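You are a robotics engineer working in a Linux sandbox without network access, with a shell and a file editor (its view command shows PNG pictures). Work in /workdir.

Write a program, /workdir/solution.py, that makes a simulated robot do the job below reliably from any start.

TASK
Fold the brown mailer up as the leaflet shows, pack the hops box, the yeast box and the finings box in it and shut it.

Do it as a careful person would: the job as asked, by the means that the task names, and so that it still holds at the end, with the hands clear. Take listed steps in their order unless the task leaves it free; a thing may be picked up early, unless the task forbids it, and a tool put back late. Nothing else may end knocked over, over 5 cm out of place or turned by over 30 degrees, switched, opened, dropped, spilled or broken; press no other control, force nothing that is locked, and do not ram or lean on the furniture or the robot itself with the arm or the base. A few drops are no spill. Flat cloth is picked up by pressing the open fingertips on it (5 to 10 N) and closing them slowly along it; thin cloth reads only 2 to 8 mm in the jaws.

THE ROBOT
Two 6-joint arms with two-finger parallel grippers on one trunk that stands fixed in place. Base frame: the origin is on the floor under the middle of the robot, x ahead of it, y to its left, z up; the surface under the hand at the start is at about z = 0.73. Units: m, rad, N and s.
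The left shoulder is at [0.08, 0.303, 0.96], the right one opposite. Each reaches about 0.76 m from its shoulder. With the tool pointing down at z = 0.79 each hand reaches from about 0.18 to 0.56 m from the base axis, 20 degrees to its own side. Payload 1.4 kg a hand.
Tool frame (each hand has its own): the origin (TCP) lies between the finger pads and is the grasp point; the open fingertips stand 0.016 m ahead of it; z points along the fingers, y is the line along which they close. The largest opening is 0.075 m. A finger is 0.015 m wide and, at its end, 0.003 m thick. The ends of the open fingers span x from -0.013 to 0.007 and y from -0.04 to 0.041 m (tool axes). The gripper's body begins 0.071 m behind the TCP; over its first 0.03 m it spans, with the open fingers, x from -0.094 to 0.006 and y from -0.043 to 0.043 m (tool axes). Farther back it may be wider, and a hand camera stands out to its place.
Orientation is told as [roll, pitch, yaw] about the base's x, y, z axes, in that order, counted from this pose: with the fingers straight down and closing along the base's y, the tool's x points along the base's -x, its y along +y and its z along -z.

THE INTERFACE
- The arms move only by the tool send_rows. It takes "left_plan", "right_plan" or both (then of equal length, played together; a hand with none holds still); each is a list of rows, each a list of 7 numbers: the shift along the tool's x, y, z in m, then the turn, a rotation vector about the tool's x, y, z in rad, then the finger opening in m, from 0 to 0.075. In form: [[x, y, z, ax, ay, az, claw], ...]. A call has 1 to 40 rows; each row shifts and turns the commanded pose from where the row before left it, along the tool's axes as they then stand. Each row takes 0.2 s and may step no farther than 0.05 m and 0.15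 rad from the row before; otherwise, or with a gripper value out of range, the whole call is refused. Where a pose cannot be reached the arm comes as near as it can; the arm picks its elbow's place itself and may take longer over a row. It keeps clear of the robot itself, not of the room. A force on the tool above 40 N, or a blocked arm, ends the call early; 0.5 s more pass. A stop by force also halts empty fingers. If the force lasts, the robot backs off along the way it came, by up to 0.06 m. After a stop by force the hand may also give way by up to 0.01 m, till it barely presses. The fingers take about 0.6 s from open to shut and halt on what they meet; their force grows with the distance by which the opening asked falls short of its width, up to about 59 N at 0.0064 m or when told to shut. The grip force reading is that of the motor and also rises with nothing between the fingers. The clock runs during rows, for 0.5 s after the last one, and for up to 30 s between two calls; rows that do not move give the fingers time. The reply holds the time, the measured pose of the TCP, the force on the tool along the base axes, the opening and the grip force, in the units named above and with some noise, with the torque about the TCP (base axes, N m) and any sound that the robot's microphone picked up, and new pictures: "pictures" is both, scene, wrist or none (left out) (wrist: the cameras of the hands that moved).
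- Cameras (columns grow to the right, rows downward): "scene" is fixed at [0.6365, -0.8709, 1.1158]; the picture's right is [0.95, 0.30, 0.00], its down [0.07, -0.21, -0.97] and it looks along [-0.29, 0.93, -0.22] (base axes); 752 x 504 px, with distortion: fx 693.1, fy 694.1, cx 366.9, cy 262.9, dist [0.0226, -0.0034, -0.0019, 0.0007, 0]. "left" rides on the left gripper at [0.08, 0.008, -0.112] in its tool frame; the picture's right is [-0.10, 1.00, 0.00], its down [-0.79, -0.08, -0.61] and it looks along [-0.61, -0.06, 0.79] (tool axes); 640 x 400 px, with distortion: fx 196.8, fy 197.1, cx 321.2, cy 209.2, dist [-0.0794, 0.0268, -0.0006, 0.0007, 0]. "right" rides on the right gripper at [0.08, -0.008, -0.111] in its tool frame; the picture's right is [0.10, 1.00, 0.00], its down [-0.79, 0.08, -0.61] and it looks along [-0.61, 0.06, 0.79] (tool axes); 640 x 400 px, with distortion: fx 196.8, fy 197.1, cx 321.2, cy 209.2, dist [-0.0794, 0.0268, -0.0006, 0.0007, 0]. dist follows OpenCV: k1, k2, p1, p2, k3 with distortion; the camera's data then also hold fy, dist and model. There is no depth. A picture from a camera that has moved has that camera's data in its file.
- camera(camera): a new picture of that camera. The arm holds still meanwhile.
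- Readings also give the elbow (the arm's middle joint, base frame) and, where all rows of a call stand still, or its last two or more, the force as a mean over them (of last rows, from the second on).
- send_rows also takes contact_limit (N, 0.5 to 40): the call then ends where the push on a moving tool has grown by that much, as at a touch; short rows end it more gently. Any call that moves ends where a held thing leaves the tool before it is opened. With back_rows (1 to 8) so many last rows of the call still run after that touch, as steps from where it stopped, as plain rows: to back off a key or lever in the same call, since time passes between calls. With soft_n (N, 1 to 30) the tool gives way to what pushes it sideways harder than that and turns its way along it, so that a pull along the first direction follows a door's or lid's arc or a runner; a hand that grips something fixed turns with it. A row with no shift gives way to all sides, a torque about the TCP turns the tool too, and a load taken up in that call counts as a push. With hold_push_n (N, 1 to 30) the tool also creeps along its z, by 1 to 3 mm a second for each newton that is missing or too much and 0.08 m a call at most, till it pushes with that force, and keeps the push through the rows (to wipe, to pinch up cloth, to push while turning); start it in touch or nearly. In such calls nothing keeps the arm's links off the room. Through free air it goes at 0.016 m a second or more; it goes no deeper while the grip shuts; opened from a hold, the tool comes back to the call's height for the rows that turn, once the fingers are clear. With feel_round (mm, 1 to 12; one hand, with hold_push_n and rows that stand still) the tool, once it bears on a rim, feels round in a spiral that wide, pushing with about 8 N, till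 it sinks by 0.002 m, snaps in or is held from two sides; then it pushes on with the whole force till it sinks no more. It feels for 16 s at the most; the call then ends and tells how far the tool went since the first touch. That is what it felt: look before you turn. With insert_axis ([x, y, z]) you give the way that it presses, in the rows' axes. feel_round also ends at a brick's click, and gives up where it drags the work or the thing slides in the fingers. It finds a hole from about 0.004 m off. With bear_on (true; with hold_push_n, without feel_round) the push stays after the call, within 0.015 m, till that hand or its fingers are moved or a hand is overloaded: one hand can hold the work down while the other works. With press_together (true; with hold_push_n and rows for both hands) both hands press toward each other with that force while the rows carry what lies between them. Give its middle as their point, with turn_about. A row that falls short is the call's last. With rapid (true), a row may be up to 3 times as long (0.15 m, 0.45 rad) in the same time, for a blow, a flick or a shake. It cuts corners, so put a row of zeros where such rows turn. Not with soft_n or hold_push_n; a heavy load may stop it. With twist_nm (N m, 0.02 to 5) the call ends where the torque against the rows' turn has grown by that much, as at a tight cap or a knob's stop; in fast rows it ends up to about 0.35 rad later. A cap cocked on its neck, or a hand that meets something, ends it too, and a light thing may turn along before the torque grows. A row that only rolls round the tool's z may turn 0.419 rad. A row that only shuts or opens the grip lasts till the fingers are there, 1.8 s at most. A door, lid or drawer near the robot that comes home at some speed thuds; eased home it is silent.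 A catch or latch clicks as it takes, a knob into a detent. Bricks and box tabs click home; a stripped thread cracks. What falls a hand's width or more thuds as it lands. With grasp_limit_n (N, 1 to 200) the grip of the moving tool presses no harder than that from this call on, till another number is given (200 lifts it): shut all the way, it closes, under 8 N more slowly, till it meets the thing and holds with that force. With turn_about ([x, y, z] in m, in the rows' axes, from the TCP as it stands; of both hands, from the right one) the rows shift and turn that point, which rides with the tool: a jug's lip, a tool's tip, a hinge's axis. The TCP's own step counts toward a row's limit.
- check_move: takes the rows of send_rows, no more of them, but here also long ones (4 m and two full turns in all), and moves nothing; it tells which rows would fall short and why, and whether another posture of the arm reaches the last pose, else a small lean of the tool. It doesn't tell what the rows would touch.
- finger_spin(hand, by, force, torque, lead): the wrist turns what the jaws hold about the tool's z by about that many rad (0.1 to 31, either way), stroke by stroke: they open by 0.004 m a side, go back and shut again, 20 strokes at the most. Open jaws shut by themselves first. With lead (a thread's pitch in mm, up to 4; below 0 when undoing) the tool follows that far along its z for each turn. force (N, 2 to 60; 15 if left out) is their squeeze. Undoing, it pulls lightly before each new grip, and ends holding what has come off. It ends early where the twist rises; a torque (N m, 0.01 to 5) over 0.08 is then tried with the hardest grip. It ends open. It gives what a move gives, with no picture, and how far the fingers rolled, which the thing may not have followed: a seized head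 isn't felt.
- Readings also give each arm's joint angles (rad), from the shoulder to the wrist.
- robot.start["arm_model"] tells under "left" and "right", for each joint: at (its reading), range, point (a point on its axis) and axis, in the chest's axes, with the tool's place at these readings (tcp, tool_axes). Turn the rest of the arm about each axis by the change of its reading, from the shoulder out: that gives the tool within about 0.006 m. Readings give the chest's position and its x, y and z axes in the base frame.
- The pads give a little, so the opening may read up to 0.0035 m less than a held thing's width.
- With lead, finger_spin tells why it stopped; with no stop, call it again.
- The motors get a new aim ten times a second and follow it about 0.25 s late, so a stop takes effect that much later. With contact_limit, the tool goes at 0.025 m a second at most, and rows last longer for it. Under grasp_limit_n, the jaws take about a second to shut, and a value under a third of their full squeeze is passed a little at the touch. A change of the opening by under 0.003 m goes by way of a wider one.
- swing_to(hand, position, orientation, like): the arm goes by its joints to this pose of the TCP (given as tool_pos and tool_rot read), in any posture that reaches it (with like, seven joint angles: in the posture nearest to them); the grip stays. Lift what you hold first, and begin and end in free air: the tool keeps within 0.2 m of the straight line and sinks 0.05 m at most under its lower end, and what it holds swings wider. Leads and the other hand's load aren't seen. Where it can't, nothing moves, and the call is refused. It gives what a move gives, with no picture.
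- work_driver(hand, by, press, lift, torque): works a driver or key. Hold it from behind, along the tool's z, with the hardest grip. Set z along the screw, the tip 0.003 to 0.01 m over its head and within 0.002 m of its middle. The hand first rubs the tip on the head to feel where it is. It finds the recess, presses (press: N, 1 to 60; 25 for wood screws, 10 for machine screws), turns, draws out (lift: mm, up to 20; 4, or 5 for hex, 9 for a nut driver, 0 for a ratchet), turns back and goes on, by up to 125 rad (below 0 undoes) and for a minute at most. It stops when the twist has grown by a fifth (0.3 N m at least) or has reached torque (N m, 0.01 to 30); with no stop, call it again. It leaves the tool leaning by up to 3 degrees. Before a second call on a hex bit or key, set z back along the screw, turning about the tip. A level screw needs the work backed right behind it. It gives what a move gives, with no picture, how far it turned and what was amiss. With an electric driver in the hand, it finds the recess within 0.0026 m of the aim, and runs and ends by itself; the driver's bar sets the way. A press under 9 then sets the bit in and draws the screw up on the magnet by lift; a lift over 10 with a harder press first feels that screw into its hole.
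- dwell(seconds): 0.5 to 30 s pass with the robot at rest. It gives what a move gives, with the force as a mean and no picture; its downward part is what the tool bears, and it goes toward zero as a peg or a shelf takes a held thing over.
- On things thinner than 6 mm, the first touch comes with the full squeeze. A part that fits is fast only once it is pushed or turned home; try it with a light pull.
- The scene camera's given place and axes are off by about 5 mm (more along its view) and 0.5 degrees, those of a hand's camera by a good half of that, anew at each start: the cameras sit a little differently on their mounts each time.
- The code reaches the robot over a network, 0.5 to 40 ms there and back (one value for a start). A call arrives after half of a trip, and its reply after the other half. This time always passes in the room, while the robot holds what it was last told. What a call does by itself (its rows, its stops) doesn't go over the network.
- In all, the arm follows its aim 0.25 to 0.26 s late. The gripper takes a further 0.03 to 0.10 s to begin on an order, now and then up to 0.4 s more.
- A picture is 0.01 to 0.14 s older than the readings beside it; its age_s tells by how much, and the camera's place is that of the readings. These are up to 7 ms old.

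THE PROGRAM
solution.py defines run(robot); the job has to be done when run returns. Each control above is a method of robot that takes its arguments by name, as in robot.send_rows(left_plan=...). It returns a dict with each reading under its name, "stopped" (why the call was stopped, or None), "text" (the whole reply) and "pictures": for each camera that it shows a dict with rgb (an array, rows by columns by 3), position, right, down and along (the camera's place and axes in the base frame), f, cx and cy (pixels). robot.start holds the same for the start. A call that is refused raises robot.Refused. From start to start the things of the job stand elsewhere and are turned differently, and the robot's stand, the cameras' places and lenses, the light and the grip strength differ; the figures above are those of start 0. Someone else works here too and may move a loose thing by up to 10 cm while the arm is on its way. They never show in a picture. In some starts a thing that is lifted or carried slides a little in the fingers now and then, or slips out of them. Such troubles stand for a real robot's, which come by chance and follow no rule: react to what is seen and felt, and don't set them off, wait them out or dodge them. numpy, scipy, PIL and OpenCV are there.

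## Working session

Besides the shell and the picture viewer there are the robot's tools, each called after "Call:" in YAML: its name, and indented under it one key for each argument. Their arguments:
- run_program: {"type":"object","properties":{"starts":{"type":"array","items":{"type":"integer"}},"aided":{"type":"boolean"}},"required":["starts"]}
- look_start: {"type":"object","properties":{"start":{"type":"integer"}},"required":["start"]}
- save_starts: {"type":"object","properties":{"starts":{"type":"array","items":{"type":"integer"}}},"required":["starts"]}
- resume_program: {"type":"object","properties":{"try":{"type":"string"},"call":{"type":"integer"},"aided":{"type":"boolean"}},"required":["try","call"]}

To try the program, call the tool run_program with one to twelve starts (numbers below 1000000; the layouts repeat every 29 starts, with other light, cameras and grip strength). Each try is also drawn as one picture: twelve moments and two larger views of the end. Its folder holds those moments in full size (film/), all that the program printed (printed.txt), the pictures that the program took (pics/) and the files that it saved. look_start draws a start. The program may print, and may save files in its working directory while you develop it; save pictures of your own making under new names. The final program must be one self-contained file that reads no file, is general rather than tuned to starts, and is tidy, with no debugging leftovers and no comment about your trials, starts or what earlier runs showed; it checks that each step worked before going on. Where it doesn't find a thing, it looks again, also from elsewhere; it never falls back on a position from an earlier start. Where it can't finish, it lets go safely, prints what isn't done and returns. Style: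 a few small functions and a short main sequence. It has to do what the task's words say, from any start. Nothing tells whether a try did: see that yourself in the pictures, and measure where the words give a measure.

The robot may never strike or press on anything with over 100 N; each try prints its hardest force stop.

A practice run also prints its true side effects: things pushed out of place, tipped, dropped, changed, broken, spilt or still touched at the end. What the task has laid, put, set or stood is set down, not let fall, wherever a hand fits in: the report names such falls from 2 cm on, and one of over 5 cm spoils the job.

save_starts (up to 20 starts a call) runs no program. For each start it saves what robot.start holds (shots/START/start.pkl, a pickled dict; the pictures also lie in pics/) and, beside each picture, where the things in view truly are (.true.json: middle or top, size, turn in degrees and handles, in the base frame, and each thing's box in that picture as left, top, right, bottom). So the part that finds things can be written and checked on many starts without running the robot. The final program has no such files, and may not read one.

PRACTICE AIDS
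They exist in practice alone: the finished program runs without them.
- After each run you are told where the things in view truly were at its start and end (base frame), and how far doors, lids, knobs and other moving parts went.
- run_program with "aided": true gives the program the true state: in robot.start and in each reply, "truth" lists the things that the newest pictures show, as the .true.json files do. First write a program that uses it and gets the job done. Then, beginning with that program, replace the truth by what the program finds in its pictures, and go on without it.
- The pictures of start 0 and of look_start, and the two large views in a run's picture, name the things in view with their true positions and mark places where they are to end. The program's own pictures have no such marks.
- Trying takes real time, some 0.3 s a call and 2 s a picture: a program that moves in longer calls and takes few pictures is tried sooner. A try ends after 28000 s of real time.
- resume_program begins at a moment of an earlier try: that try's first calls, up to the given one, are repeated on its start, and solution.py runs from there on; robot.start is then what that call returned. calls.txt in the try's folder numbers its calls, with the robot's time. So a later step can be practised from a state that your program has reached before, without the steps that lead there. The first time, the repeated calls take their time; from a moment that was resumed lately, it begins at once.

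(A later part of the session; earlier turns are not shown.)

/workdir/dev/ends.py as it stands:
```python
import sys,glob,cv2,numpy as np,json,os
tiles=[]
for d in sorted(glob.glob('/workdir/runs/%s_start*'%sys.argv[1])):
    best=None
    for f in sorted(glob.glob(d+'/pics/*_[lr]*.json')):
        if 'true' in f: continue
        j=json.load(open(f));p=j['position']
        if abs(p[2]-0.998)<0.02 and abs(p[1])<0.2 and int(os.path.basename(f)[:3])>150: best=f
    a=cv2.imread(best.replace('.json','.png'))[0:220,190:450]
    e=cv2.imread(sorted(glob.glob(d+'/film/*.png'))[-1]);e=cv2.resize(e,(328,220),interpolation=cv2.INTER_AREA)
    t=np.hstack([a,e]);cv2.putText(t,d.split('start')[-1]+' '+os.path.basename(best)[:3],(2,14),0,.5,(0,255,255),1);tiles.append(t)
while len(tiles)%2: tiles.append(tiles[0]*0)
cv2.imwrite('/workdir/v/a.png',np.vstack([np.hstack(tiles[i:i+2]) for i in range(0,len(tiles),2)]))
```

View /workdir/v/a.png

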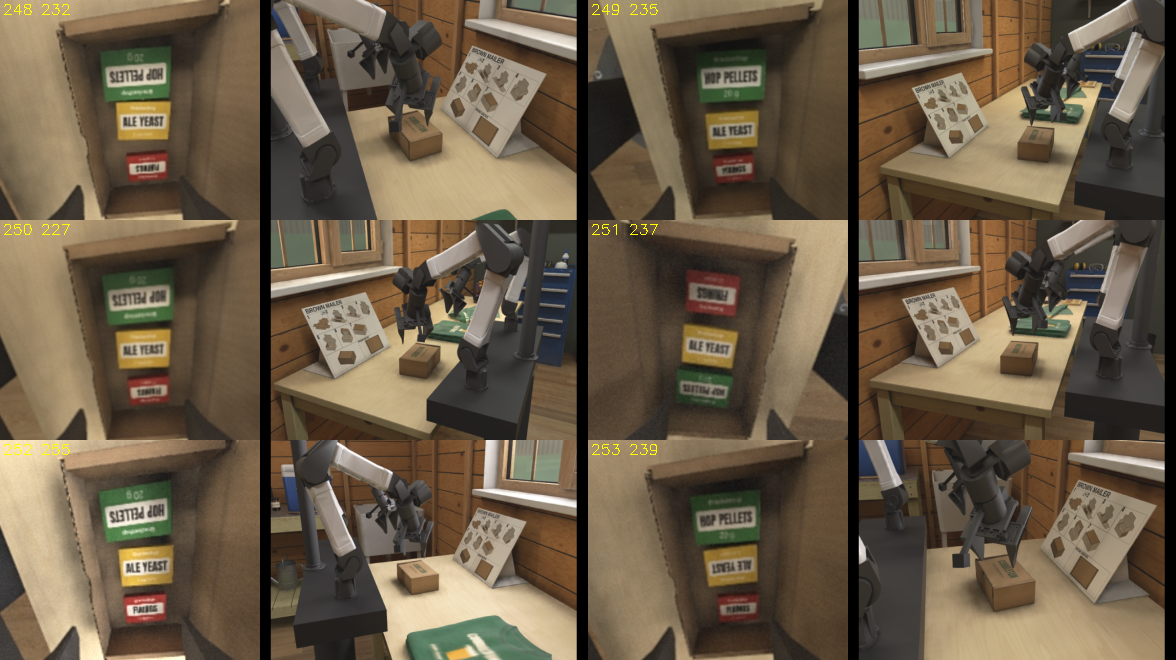

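Call:
run_program:
  starts: [244,255,256,257,258,260]

```text
start 244: the program ran to its end; ended at 692 s after 214 calls; force stops 0; side effects: none; picture: runs/098_start244/film.png
truly, at the start (base frame, m): brown mailer middle [0.265, -0.025, 0.731], turned -107.0 degrees; hops box middle [0.497, 0.172, 0.738], turned -174.0 degrees; brown mailer inside top [0.269, -0.026, 0.733], turned -107.0 degrees; yeast box middle [0.539, -0.261, 0.738], turned 59.0 degrees; finings box middle [0.267, -0.353, 0.738], turned -37.0 degrees; brown mailer front wall middle [0.173, 0.003, 0.731], turned to 0.0 degrees (shut 90.0, open 0.0); brown mailer left outer wall middle [0.303, 0.102, 0.731], turned to 0.0 degrees (shut 90.0, open 0.0); brown mailer right back ear middle [0.32, -0.17, 0.731], turned to 0.0 degrees (shut 90.0, open 0.0); brown mailer back wall middle [0.357, -0.053, 0.731], turned to -0.0 degrees (shut 90.0, open 0.0); brown mailer left front ear middle [0.21, 0.12, 0.731], turned to -0.0 degrees (shut 90.0, open 0.0); brown mailer right lid wing middle [0.415, -0.188, 0.731], turned to 0.0 degrees (shut 90.0, open 0.0); brown mailer right inner wall middle [0.204, -0.224, 0.731], turned to 0.0 degrees (shut 90.0, open 0.0); brown mailer left wall top middle [0.314, 0.139, 0.731], turned to 0.0 degrees (shut 90.0, open 0.0); brown mailer left back ear middle [0.391, 0.065, 0.731], turned to 0.0 degrees (shut 90.0, open 0.0); brown mailer right wall top middle [0.215, -0.188, 0.731], turned to 0.0 degrees (shut 90.0, open 0.0); brown mailer right outer wall middle [0.226, -0.152, 0.731], turned to 0.0 degrees (shut 90.0, open 0.0)
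truly, at the end (base frame, m): brown mailer left wall top middle [0.378, 0.1, 0.801], turned to 80.1 degrees (shut 90.0, open 0.0); brown mailer right wall top middle [0.397, -0.089, 0.801], turned to 79.8 degrees (shut 90.0, open 0.0); brown mailer left outer wall middle [0.378, 0.104, 0.766], turned to 89.7 degrees (shut 90.0, open 0.0); brown mailer left inner wall middle [0.378, 0.096, 0.768], turned to 99.3 degrees (shut 90.0, open 0.0); brown mailer right outer wall middle [0.397, -0.092, 0.766], turned to 89.7 degrees (shut 90.0, open 0.0); brown mailer right inner wall middle [0.397, -0.085, 0.768], turned to 99.5 degrees (shut 90.0, open 0.0); brown mailer lid middle [0.388, 0.006, 0.798], turned to 90.9 degrees (shut 90.0, open 0.0); brown mailer front wall middle [0.326, -0.001, 0.766], turned to 89.2 degrees (shut 90.0, open 0.0); brown mailer back wall middle [0.448, 0.012, 0.766], turned to 91.1 degrees (shut 90.0, open 0.0); leaflet middle [0.702, -0.049, 0.863], turned -87.0 degrees; folded green t-shirt middle [0.357, -0.595, 0.759], turned -89.0 degrees; folded green t-shirt middle [0.353, -0.593, 0.739], turned -91.0 degrees
truly, parts that move: brown mailer front wall turns from 90 (shut) to 0 (open) degrees: 0 at the start, 0 to 152.7 on the way, 89.2 at the end; brown mailer left outer wall turns from 90 (shut) to 0 (open) degrees: 0 at the start, 0 to 90.4 on the way, 89.7 at the end; brown mailer right back ear turns from 90 (shut) to 0 (open) degrees: 0 at the start, -1.7 to 157.2 on the way, 89.6 at the end; brown mailer back wall turns from 90 (shut) to 0 (open) degrees: -0 at the start, -0 to 91.1 on the way, 91.1 at the end; brown mailer left front ear turns from 90 (shut) to 0 (open) degrees: -0 at the start, -45.7 to 160.5 on the way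, 89.6 at the end; brown mailer right lid wing turns from 90 (shut) to 0 (open) degrees: 0 at the start, -0.1 to 92.7 on the way, 89.1 at the end; brown mailer right inner wall turns from 90 (shut) to 0 (open) degrees: 0 at the start, 0 to 111.8 on the way, 99.5 at the end; brown mailer left wall top turns from 90 (shut) to 0 (open) degrees: 0 at the start, 0 to 98.8 on the way, 80.1 at the end
The mailer is folded, packed and shut.

start 255: the program ran to its end; ended at 721 s after 228 calls; force stops 0; side effects: none; picture: runs/098_start255/film.png
truly, at the start (base frame, m): brown mailer middle [0.294, -0.009, 0.731], turned -93.0 degrees; hops box middle [0.487, 0.198, 0.738], turned -59.0 degrees; brown mailer inside top [0.298, -0.009, 0.733], turned -93.0 degrees; yeast box middle [0.401, -0.272, 0.738], turned -122.0 degrees; finings box middle [0.499, -0.273, 0.738], turned -12.0 degrees; brown mailer left outer wall middle [0.302, 0.124, 0.731], turned to 0.0 degrees (shut 90.0, open 0.0); brown mailer left front ear middle [0.206, 0.118, 0.731], turned to -0.0 degrees (shut 90.0, open 0.0); brown mailer right inner wall middle [0.283, -0.217, 0.731], turned to 0.0 degrees (shut 90.0, open 0.0); brown mailer right wall top middle [0.285, -0.18, 0.731], turned to 0.0 degrees (shut 90.0, open 0.0); brown mailer left wall top middle [0.304, 0.161, 0.731], turned to 0.0 degrees (shut 90.0, open 0.0); brown mailer right outer wall middle [0.287, -0.142, 0.731], turned to -0.0 degrees (shut 90.0, open 0.0); brown mailer right back ear middle [0.382, -0.137, 0.732], turned to 0.0 degrees (shut 90.0, open 0.0); brown mailer front wall middle [0.199, -0.004, 0.731], turned to 0.0 degrees (shut 90.0, open 0.0); brown mailer left inner wall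 middle [0.306, 0.199, 0.731], turned to 0.0 degrees (shut 90.0, open 0.0); brown mailer left back ear middle [0.396, 0.108, 0.732], turned to 0.0 degrees (shut 90.0, open 0.0); brown mailer back wall middle [0.39, -0.014, 0.732], turned to 0.0 degrees (shut 90.0, open 0.0)
truly, at the end (base frame, m): brown mailer left wall top middle [0.391, 0.1, 0.801], turned to 80.0 degrees (shut 90.0, open 0.0); brown mailer right wall top middle [0.413, -0.089, 0.801], turned to 80.1 degrees (shut 90.0, open 0.0); brown mailer left outer wall middle [0.391, 0.103, 0.766], turned to 89.7 degrees (shut 90.0, open 0.0); brown mailer left inner wall middle [0.392, 0.096, 0.768], turned to 99.4 degrees (shut 90.0, open 0.0); brown mailer right outer wall middle [0.414, -0.092, 0.766], turned to 89.7 degrees (shut 90.0, open 0.0); brown mailer right inner wall middle [0.413, -0.085, 0.768], turned to 99.3 degrees (shut 90.0, open 0.0); brown mailer lid middle [0.403, 0.005, 0.798], turned to 91.1 degrees (shut 90.0, open 0.0); brown mailer front wall middle [0.34, -0.002, 0.766], turned to 88.7 degrees (shut 90.0, open 0.0); brown mailer back wall middle [0.463, 0.012, 0.766], turned to 91.1 degrees (shut 90.0, open 0.0); leaflet middle [0.709, -0.05, 0.863], turned -89.0 degrees; folded green t-shirt middle [0.357, -0.595, 0.759], turned -89.0 degrees; folded green t-shirt middle [0.353, -0.593, 0.739], turned -91.0 degrees
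truly, parts that move: brown mailer left outer wall turns from 90 (shut) to 0 (open) degrees: 0 at the start, 0 to 90.4 on the way, 89.7 at the end; brown mailer left front ear turns from 90 (shut) to 0 (open) degrees: -0 at the start, -33.2 to 158.8 on the way, 89.6 at the end; brown mailer right inner wall turns from 90 (shut) to 0 (open) degrees: 0 at the start, 0 to 110.3 on the way, 99.3 at the end; brown mailer right wall top turns from 90 (shut) to 0 (open) degrees: 0 at the start, -0.8 to 97.8 on the way, 80.1 at the end; brown mailer left wall top turns from 90 (shut) to 0 (open) degrees: 0 at the start, 0 to 98.1 on the way, 80 at the end; brown mailer right outer wall turns from 90 (shut) to 0 (open) degrees: -0 at the start, -0.1 to 90.4 on the way, 89.7 at the end; brown mailer right back ear turns from 90 (shut) to 0 (open) degrees: 0 at the start, -4.4 to 154.6 on the way, 89.5 at the end; brown mailer front wall turns from 90 (shut) to 0 (open) degrees: 0 at the start, 0 to 149.7 on the way, 88.7 at the end
The mailer is folded, packed and shut.

start 256: the program ran to its end; ended at 706 s after 219 calls; force stops 0; side effects: none; picture: runs/098_start256/film.png
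truly, at the start (base frame, m): brown mailer middle [0.315, 0.01, 0.731], turned -78.0 degrees; hops box middle [0.442, 0.306, 0.738], turned -169.0 degrees; brown mailer inside top [0.319, 0.011, 0.733], turned -78.0 degrees; yeast box middle [0.528, -0.139, 0.738], turned -176.0 degrees; finings box middle [0.664, -0.235, 0.738], turned 180.0 degrees; brown mailer right inner wall middle [0.359, -0.194, 0.731], turned to 0.0 degrees (shut 90.0, open 0.0); brown mailer right wall top middle [0.351, -0.157, 0.731], turned to 0.0 degrees (shut 90.0, open 0.0); brown mailer right outer wall middle [0.343, -0.12, 0.731], turned to 0.0 degrees (shut 90.0, open 0.0); brown mailer left outer wall middle [0.287, 0.14, 0.731], turned to 0.0 degrees (shut 90.0, open 0.0); brown mailer right front ear middle [0.248, -0.13, 0.731], turned to -0.0 degrees (shut 90.0, open 0.0); brown mailer right back ear middle [0.433, -0.09, 0.731], turned to 0.0 degrees (shut 90.0, open 0.0); brown mailer left wall top middle [0.279, 0.177, 0.731], turned to 0.0 degrees (shut 90.0, open 0.0); brown mailer left back ear middle [0.382, 0.15, 0.731], turned to 0.0 degrees (shut 90.0, open 0.0); brown mailer left inner wall middle [0.271, 0.213, 0.731], turned to 0.0 degrees (shut 90.0, open 0.0); brown mailer left front ear middle [0.197, 0.11, 0.731], turned to -0.0 degrees (shut 90.0, open 0.0); brown mailer back wall middle [0.409, 0.03, 0.731], turned to -0.0 degrees (shut 90.0, open 0.0)
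truly, at the end (base frame, m): brown mailer left wall top middle [0.38, 0.092, 0.801], turned to 79.8 degrees (shut 90.0, open 0.0); brown mailer right wall top middle [0.401, -0.097, 0.801], turned to 80.3 degrees (shut 90.0, open 0.0); brown mailer left outer wall middle [0.379, 0.095, 0.766], turned to 89.7 degrees (shut 90.0, open 0.0); brown mailer left inner wall middle [0.38, 0.088, 0.768], turned to 99.5 degrees (shut 90.0, open 0.0); brown mailer right outer wall middle [0.401, -0.1, 0.766], turned to 89.7 degrees (shut 90.0, open 0.0); brown mailer right inner wall middle [0.401, -0.093, 0.768], turned to 99.0 degrees (shut 90.0, open 0.0); brown mailer lid middle [0.391, -0.003, 0.798], turned to 91.1 degrees (shut 90.0, open 0.0); brown mailer front wall middle [0.329, -0.01, 0.766], turned to 89.2 degrees (shut 90.0, open 0.0); brown mailer back wall middle [0.451, 0.004, 0.766], turned to 91.1 degrees (shut 90.0, open 0.0); folded green t-shirt middle [0.407, -0.495, 0.759], turned -89.0 degrees; folded green t-shirt middle [0.403, -0.493, 0.739], turned -91.0 degrees
truly, parts that move: brown mailer right inner wall turns from 90 (shut) to 0 (open) degrees: 0 at the start, 0 to 109.4 on the way, 99 at the end; brown mailer right wall top turns from 90 (shut) to 0 (open) degrees: 0 at the start, -0.5 to 98.8 on the way, 80.3 at the end; brown mailer right outer wall turns from 90 (shut) to 0 (open) degrees: 0 at the start, -0.9 to 90.3 on the way, 89.7 at the end; brown mailer left outer wall turns from 90 (shut) to 0 (open) degrees: 0 at the start, 0 to 90.3 on the way, 89.7 at the end; brown mailer right front ear turns from 90 (shut) to 0 (open) degrees: -0 at the start, -51.8 to 157.8 on the way, 89.6 at the end; brown mailer right back ear turns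 from 90 (shut) to 0 (open) degrees: 0 at the start, -5 to 155.8 on the way, 89.5 at the end; brown mailer left wall top turns from 90 (shut) to 0 (open) degrees: 0 at the start, 0 to 98.4 on the way, 79.8 at the end; brown mailer left back ear turns from 90 (shut) to 0 (open) degrees: 0 at the start, -5 to 155.8 on the way, 89.6 at the end
The mailer is folded, packed and shut.

start 257: the program ran to its end; ended at 685 s after 213 calls; force stops 0; side effects: none; picture: runs/098_start257/film.png
truly, at the start (base frame, m): brown mailer middle [0.327, -0.071, 0.731], turned -103.0 degrees; hops box middle [0.598, 0.168, 0.738], turned -180.0 degrees; brown mailer inside top [0.331, -0.072, 0.733], turned -103.0 degrees; yeast box middle [0.416, -0.31, 0.738], turned 50.0 degrees; finings box middle [0.575, -0.309, 0.738], turned -86.0 degrees; brown mailer left wall top middle [0.367, 0.095, 0.731], turned to 0.0 degrees (shut 90.0, open 0.0); brown mailer left outer wall middle [0.358, 0.058, 0.731], turned to 0.0 degrees (shut 90.0, open 0.0); brown mailer left inner wall middle [0.375, 0.132, 0.731], turned to 0.0 degrees (shut 90.0, open 0.0); brown mailer left front ear middle [0.263, 0.07, 0.731], turned to -0.0 degrees (shut 90.0, open 0.0); brown mailer right inner wall middle [0.278, -0.273, 0.731], turned to 0.0 degrees (shut 90.0, open 0.0); brown mailer right wall top middle [0.287, -0.237, 0.731], turned to 0.0 degrees (shut 90.0, open 0.0); brown mailer right back ear middle [0.39, -0.212, 0.731], turned to 0.0 degrees (shut 90.0, open 0.0); brown mailer right outer wall middle [0.296, -0.2, 0.731], turned to 0.0 degrees (shut 90.0, open 0.0); brown mailer left back ear middle [0.448, 0.026, 0.731], turned to 0.0 degrees (shut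 90.0, open 0.0); brown mailer right lid wing middle [0.486, -0.225, 0.731], turned to 0.0 degrees (shut 90.0, open 0.0); brown mailer front wall middle [0.234, -0.049, 0.731], turned to 0.0 degrees (shut 90.0, open 0.0)
truly, at the end (base frame, m): brown mailer left wall top middle [0.4, 0.096, 0.801], turned to 80.3 degrees (shut 90.0, open 0.0); brown mailer right wall top middle [0.413, -0.094, 0.801], turned to 80.2 degrees (shut 90.0, open 0.0); brown mailer left outer wall middle [0.4, 0.099, 0.766], turned to 89.7 degrees (shut 90.0, open 0.0); brown mailer left inner wall middle [0.4, 0.092, 0.768], turned to 99.0 degrees (shut 90.0, open 0.0); brown mailer right outer wall middle [0.413, -0.098, 0.766], turned to 89.7 degrees (shut 90.0, open 0.0); brown mailer right inner wall middle [0.413, -0.09, 0.768], turned to 99.1 degrees (shut 90.0, open 0.0); brown mailer lid middle [0.407, 0.001, 0.798], turned to 91.1 degrees (shut 90.0, open 0.0); brown mailer front wall middle [0.345, -0.003, 0.766], turned to 89.2 degrees (shut 90.0, open 0.0); folded green t-shirt middle [0.407, -0.545, 0.759], turned -89.0 degrees; folded green t-shirt middle [0.403, -0.543, 0.739], turned -91.0 degrees
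truly, parts that move: brown mailer left wall top turns from 90 (shut) to 0 (open) degrees: 0 at the start, 0 to 95 on the way, 80.3 at the end; brown mailer left outer wall turns from 90 (shut) to 0 (open) degrees: 0 at the start, -0.1 to 90.4 on the way, 89.7 at the end; brown mailer left inner wall turns from 90 (shut) to 0 (open) degrees: 0 at the start, 0 to 110.3 on the way, 99 at the end; brown mailer left front ear turns from 90 (shut) to 0 (open) degrees: -0 at the start, -30.8 to 160.6 on the way, 89.6 at the end; brown mailer right inner wall turns from 90 (shut) to 0 (open) degrees: 0 at the start, 0 to 109.8 on the way, 99.1 at the end; brown mailer right wall top turns from 90 (shut) to 0 (open) degrees: 0 at the start, -0.3 to 99.3 on the way, 80.2 at the end; brown mailer right back ear turns from 90 (shut) to 0 (open) degrees: 0 at the start, -0.7 to 152.9 on the way, 89.5 at the end; brown mailer right outer wall turns from 90 (shut) to 0 (open) degrees: 0 at the start, -0.2 to 90.3 on the way, 89.7 at the end
The mailer is folded, packed and shut.

start 258: the program ran to its end; ended at 700 s after 214 calls; force stops 0; side effects: none; picture: runs/098_start258/film.png
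truly, at the start (base frame, m): brown mailer middle [0.257, -0.061, 0.731], turned -90.0 degrees; hops box middle [0.479, 0.191, 0.738], turned 154.0 degrees; brown mailer inside top [0.261, -0.061, 0.733], turned -90.0 degrees; yeast box middle [0.428, -0.315, 0.738], turned -104.0 degrees; finings box middle [0.525, -0.294, 0.738], turned 127.0 degrees; brown mailer left outer wall middle [0.256, 0.072, 0.731], turned to 0.0 degrees (shut 90.0, open 0.0); brown mailer left back ear middle [0.351, 0.062, 0.731], turned to 0.0 degrees (shut 90.0, open 0.0); brown mailer left wall top middle [0.256, 0.11, 0.731], turned to 0.0 degrees (shut 90.0, open 0.0); brown mailer back wall middle [0.353, -0.06, 0.731], turned to -0.0 degrees (shut 90.0, open 0.0); brown mailer left front ear middle [0.161, 0.061, 0.731], turned to -0.0 degrees (shut 90.0, open 0.0); brown mailer left inner wall middle [0.255, 0.147, 0.731], turned to 0.0 degrees (shut 90.0, open 0.0); brown mailer front wall middle [0.161, -0.062, 0.731], turned to 0.0 degrees (shut 90.0, open 0.0); brown mailer right back ear middle [0.352, -0.183, 0.731], turned to 0.0 degrees (shut 90.0, open 0.0); brown mailer right wall top middle [0.258, -0.232, 0.731], turned to 0.0 degrees (shut 90.0, open 0.0); brown mailer right outer wall middle [0.258, -0.194, 0.731], turned to 0.0 degrees (shut 90.0, open 0.0); brown mailer right inner wall middle [0.258, -0.269, 0.731], turned to 0.0 degrees (shut 90.0, open 0.0)
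truly, at the end (base frame, m): brown mailer middle [0.394, -0.008, 0.731], turned -85.0 degrees; brown mailer left wall top middle [0.385, 0.087, 0.801], turned to 80.2 degrees (shut 90.0, open 0.0); brown mailer right wall top middle [0.402, -0.103, 0.801], turned to 80.0 degrees (shut 90.0, open 0.0); brown mailer right front ear middle [0.368, -0.106, 0.765], turned to 89.6 degrees (shut 90.0, open 0.0); brown mailer left outer wall middle [0.385, 0.09, 0.766], turned to 89.7 degrees (shut 90.0, open 0.0); brown mailer left inner wall middle [0.385, 0.083, 0.768], turned to 99.2 degrees (shut 90.0, open 0.0); brown mailer right outer wall middle [0.402, -0.106, 0.766], turned to 89.7 degrees (shut 90.0, open 0.0); brown mailer right inner wall middle [0.402, -0.099, 0.768], turned to 99.3 degrees (shut 90.0, open 0.0); brown mailer lid middle [0.394, -0.008, 0.798], turned to 91.1 degrees (shut 90.0, open 0.0); brown mailer front wall middle [0.332, -0.014, 0.766], turned to 88.8 degrees (shut 90.0, open 0.0); folded green t-shirt middle [0.357, -0.545, 0.759], turned -89.0 degrees; folded green t-shirt middle [0.353, -0.543, 0.739], turned -91.0 degrees; leaflet middle [0.702, 0.002, 0.863], turned -87.0 degrees
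truly, parts that move: brown mailer left outer wall turns from 90 (shut) to 0 (open) degrees: 0 at the start, 0 to 90.4 on the way, 89.7 at the end; brown mailer left back ear turns from 90 (shut) to 0 (open) degrees: 0 at the start, -1.5 to 156.6 on the way, 89.6 at the end; brown mailer left wall top turns from 90 (shut) to 0 (open) degrees: 0 at the start, 0 to 99.1 on the way, 80.2 at the end; brown mailer back wall turns from 90 (shut) to 0 (open) degrees: -0 at the start, -0 to 91.1 on the way, 91.1 at the end; brown mailer left front ear turns from 90 (shut) to 0 (open) degrees: -0 at the start, -27.8 to 159.3 on the way, 89.6 at the end; brown mailer left inner wall turns from 90 (shut) to 0 (open) degrees: 0 at the start, 0 to 111.2 on the way, 99.2 at the end; brown mailer front wall turns from 90 (shut) to 0 (open) degrees: 0 at the start, 0 to 148.3 on the way, 88.8 at the end; brown mailer right back ear turns from 90 (shut) to 0 (open) degrees: 0 at the start, -1.5 to 154 on the way, 89.5 at the end
The mailer is folded, packed and shut.

start 260: the program ran to its end; ended at 656 s after 198 calls; force stops 0; side effects: none; picture: runs/098_start260/film.png
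truly, at the start (base frame, m): brown mailer middle [0.299, 0.046, 0.731], turned -84.0 degrees; hops box middle [0.534, 0.337, 0.738], turned 8.0 degrees; brown mailer inside top [0.303, 0.046, 0.733], turned -84.0 degrees; yeast box middle [0.512, -0.163, 0.738], turned 92.0 degrees; finings box middle [0.636, -0.174, 0.738], turned -158.0 degrees; brown mailer left outer wall middle [0.284, 0.178, 0.731], turned to 0.0 degrees (shut 90.0, open 0.0); brown mailer left back ear middle [0.38, 0.178, 0.731], turned to 0.0 degrees (shut 90.0, open 0.0); brown mailer left wall top middle [0.28, 0.216, 0.731], turned to 0.0 degrees (shut 90.0, open 0.0); brown mailer back wall middle [0.394, 0.056, 0.731], turned to -0.0 degrees (shut 90.0, open 0.0); folded green t-shirt middle [0.407, -0.445, 0.759], turned -89.0 degrees; brown mailer left front ear middle [0.191, 0.157, 0.731], turned to -0.0 degrees (shut 90.0, open 0.0); brown mailer front wall middle [0.204, 0.035, 0.731], turned to 0.0 degrees (shut 90.0, open 0.0); brown mailer left inner wall middle [0.276, 0.253, 0.731], turned to 0.0 degrees (shut 90.0, open 0.0); folded green t-shirt middle [0.403, -0.443, 0.739], turned -91.0 degrees; brown mailer left lid wing middle [0.476, 0.179, 0.731], turned to 0.0 degrees (shut 90.0, open 0.0); brown mailer lid middle [0.488, 0.067, 0.731], turned to -0.0 degrees (shut 90.0, open 0.0)
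truly, at the end (base frame, m): brown mailer left wall top middle [0.388, 0.108, 0.801], turned to 80.2 degrees (shut 90.0, open 0.0); brown mailer right wall top middle [0.401, -0.082, 0.801], turned to 79.9 degrees (shut 90.0, open 0.0); brown mailer left outer wall middle [0.387, 0.111, 0.766], turned to 89.7 degrees (shut 90.0, open 0.0); brown mailer right outer wall middle [0.402, -0.085, 0.766], turned to 89.7 degrees (shut 90.0, open 0.0); brown mailer left inner wall middle [0.388, 0.104, 0.768], turned to 99.1 degrees (shut 90.0, open 0.0); brown mailer right inner wall middle [0.401, -0.078, 0.768], turned to 99.4 degrees (shut 90.0, open 0.0); brown mailer lid middle [0.395, 0.013, 0.798], turned to 91.1 degrees (shut 90.0, open 0.0); brown mailer front wall middle [0.333, 0.008, 0.766], turned to 89.2 degrees (shut 90.0, open 0.0); brown mailer back wall middle [0.455, 0.017, 0.766], turned to 91.1 degrees (shut 90.0, open 0.0); folded green t-shirt middle [0.407, -0.445, 0.759], turned -89.0 degrees; folded green t-shirt middle [0.403, -0.443, 0.739], turned -91.0 degrees
truly, parts that move: brown mailer left outer wall turns from 90 (shut) to 0 (open) degrees: 0 at the start, -1 to 90.3 on the way, 89.7 at the end; brown mailer left back ear turns from 90 (shut) to 0 (open) degrees: 0 at the start, -4.8 to 157.8 on the way, 89.6 at the end; brown mailer left wall top turns from 90 (shut) to 0 (open) degrees: 0 at the start, 0 to 98.9 on the way, 80.2 at the end; brown mailer back wall turns from 90 (shut) to 0 (open) degrees: -0 at the start, -0 to 92.6 on the way, 91.1 at the end; brown mailer left front ear turns from 90 (shut) to 0 (open) degrees: -0 at the start, -35.1 to 157.5 on the way, 89.6 at the end; brown mailer front wall turns from 90 (shut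) to 0 (open) degrees: 0 at the start, 0 to 150.1 on the way, 89.2 at the end; brown mailer left inner wall turns from 90 (shut) to 0 (open) degrees: 0 at the start, 0 to 111.3 on the way, 99.1 at the end; brown mailer left lid wing turns from 90 (shut) to 0 (open) degrees: 0 at the start, -15.8 to 92.7 on the way, 89.2 at the end
The mailer is folded, packed and shut.
```

```bash
cd /workdir && python dev/ends.py 098
```

```text
(no output)
```

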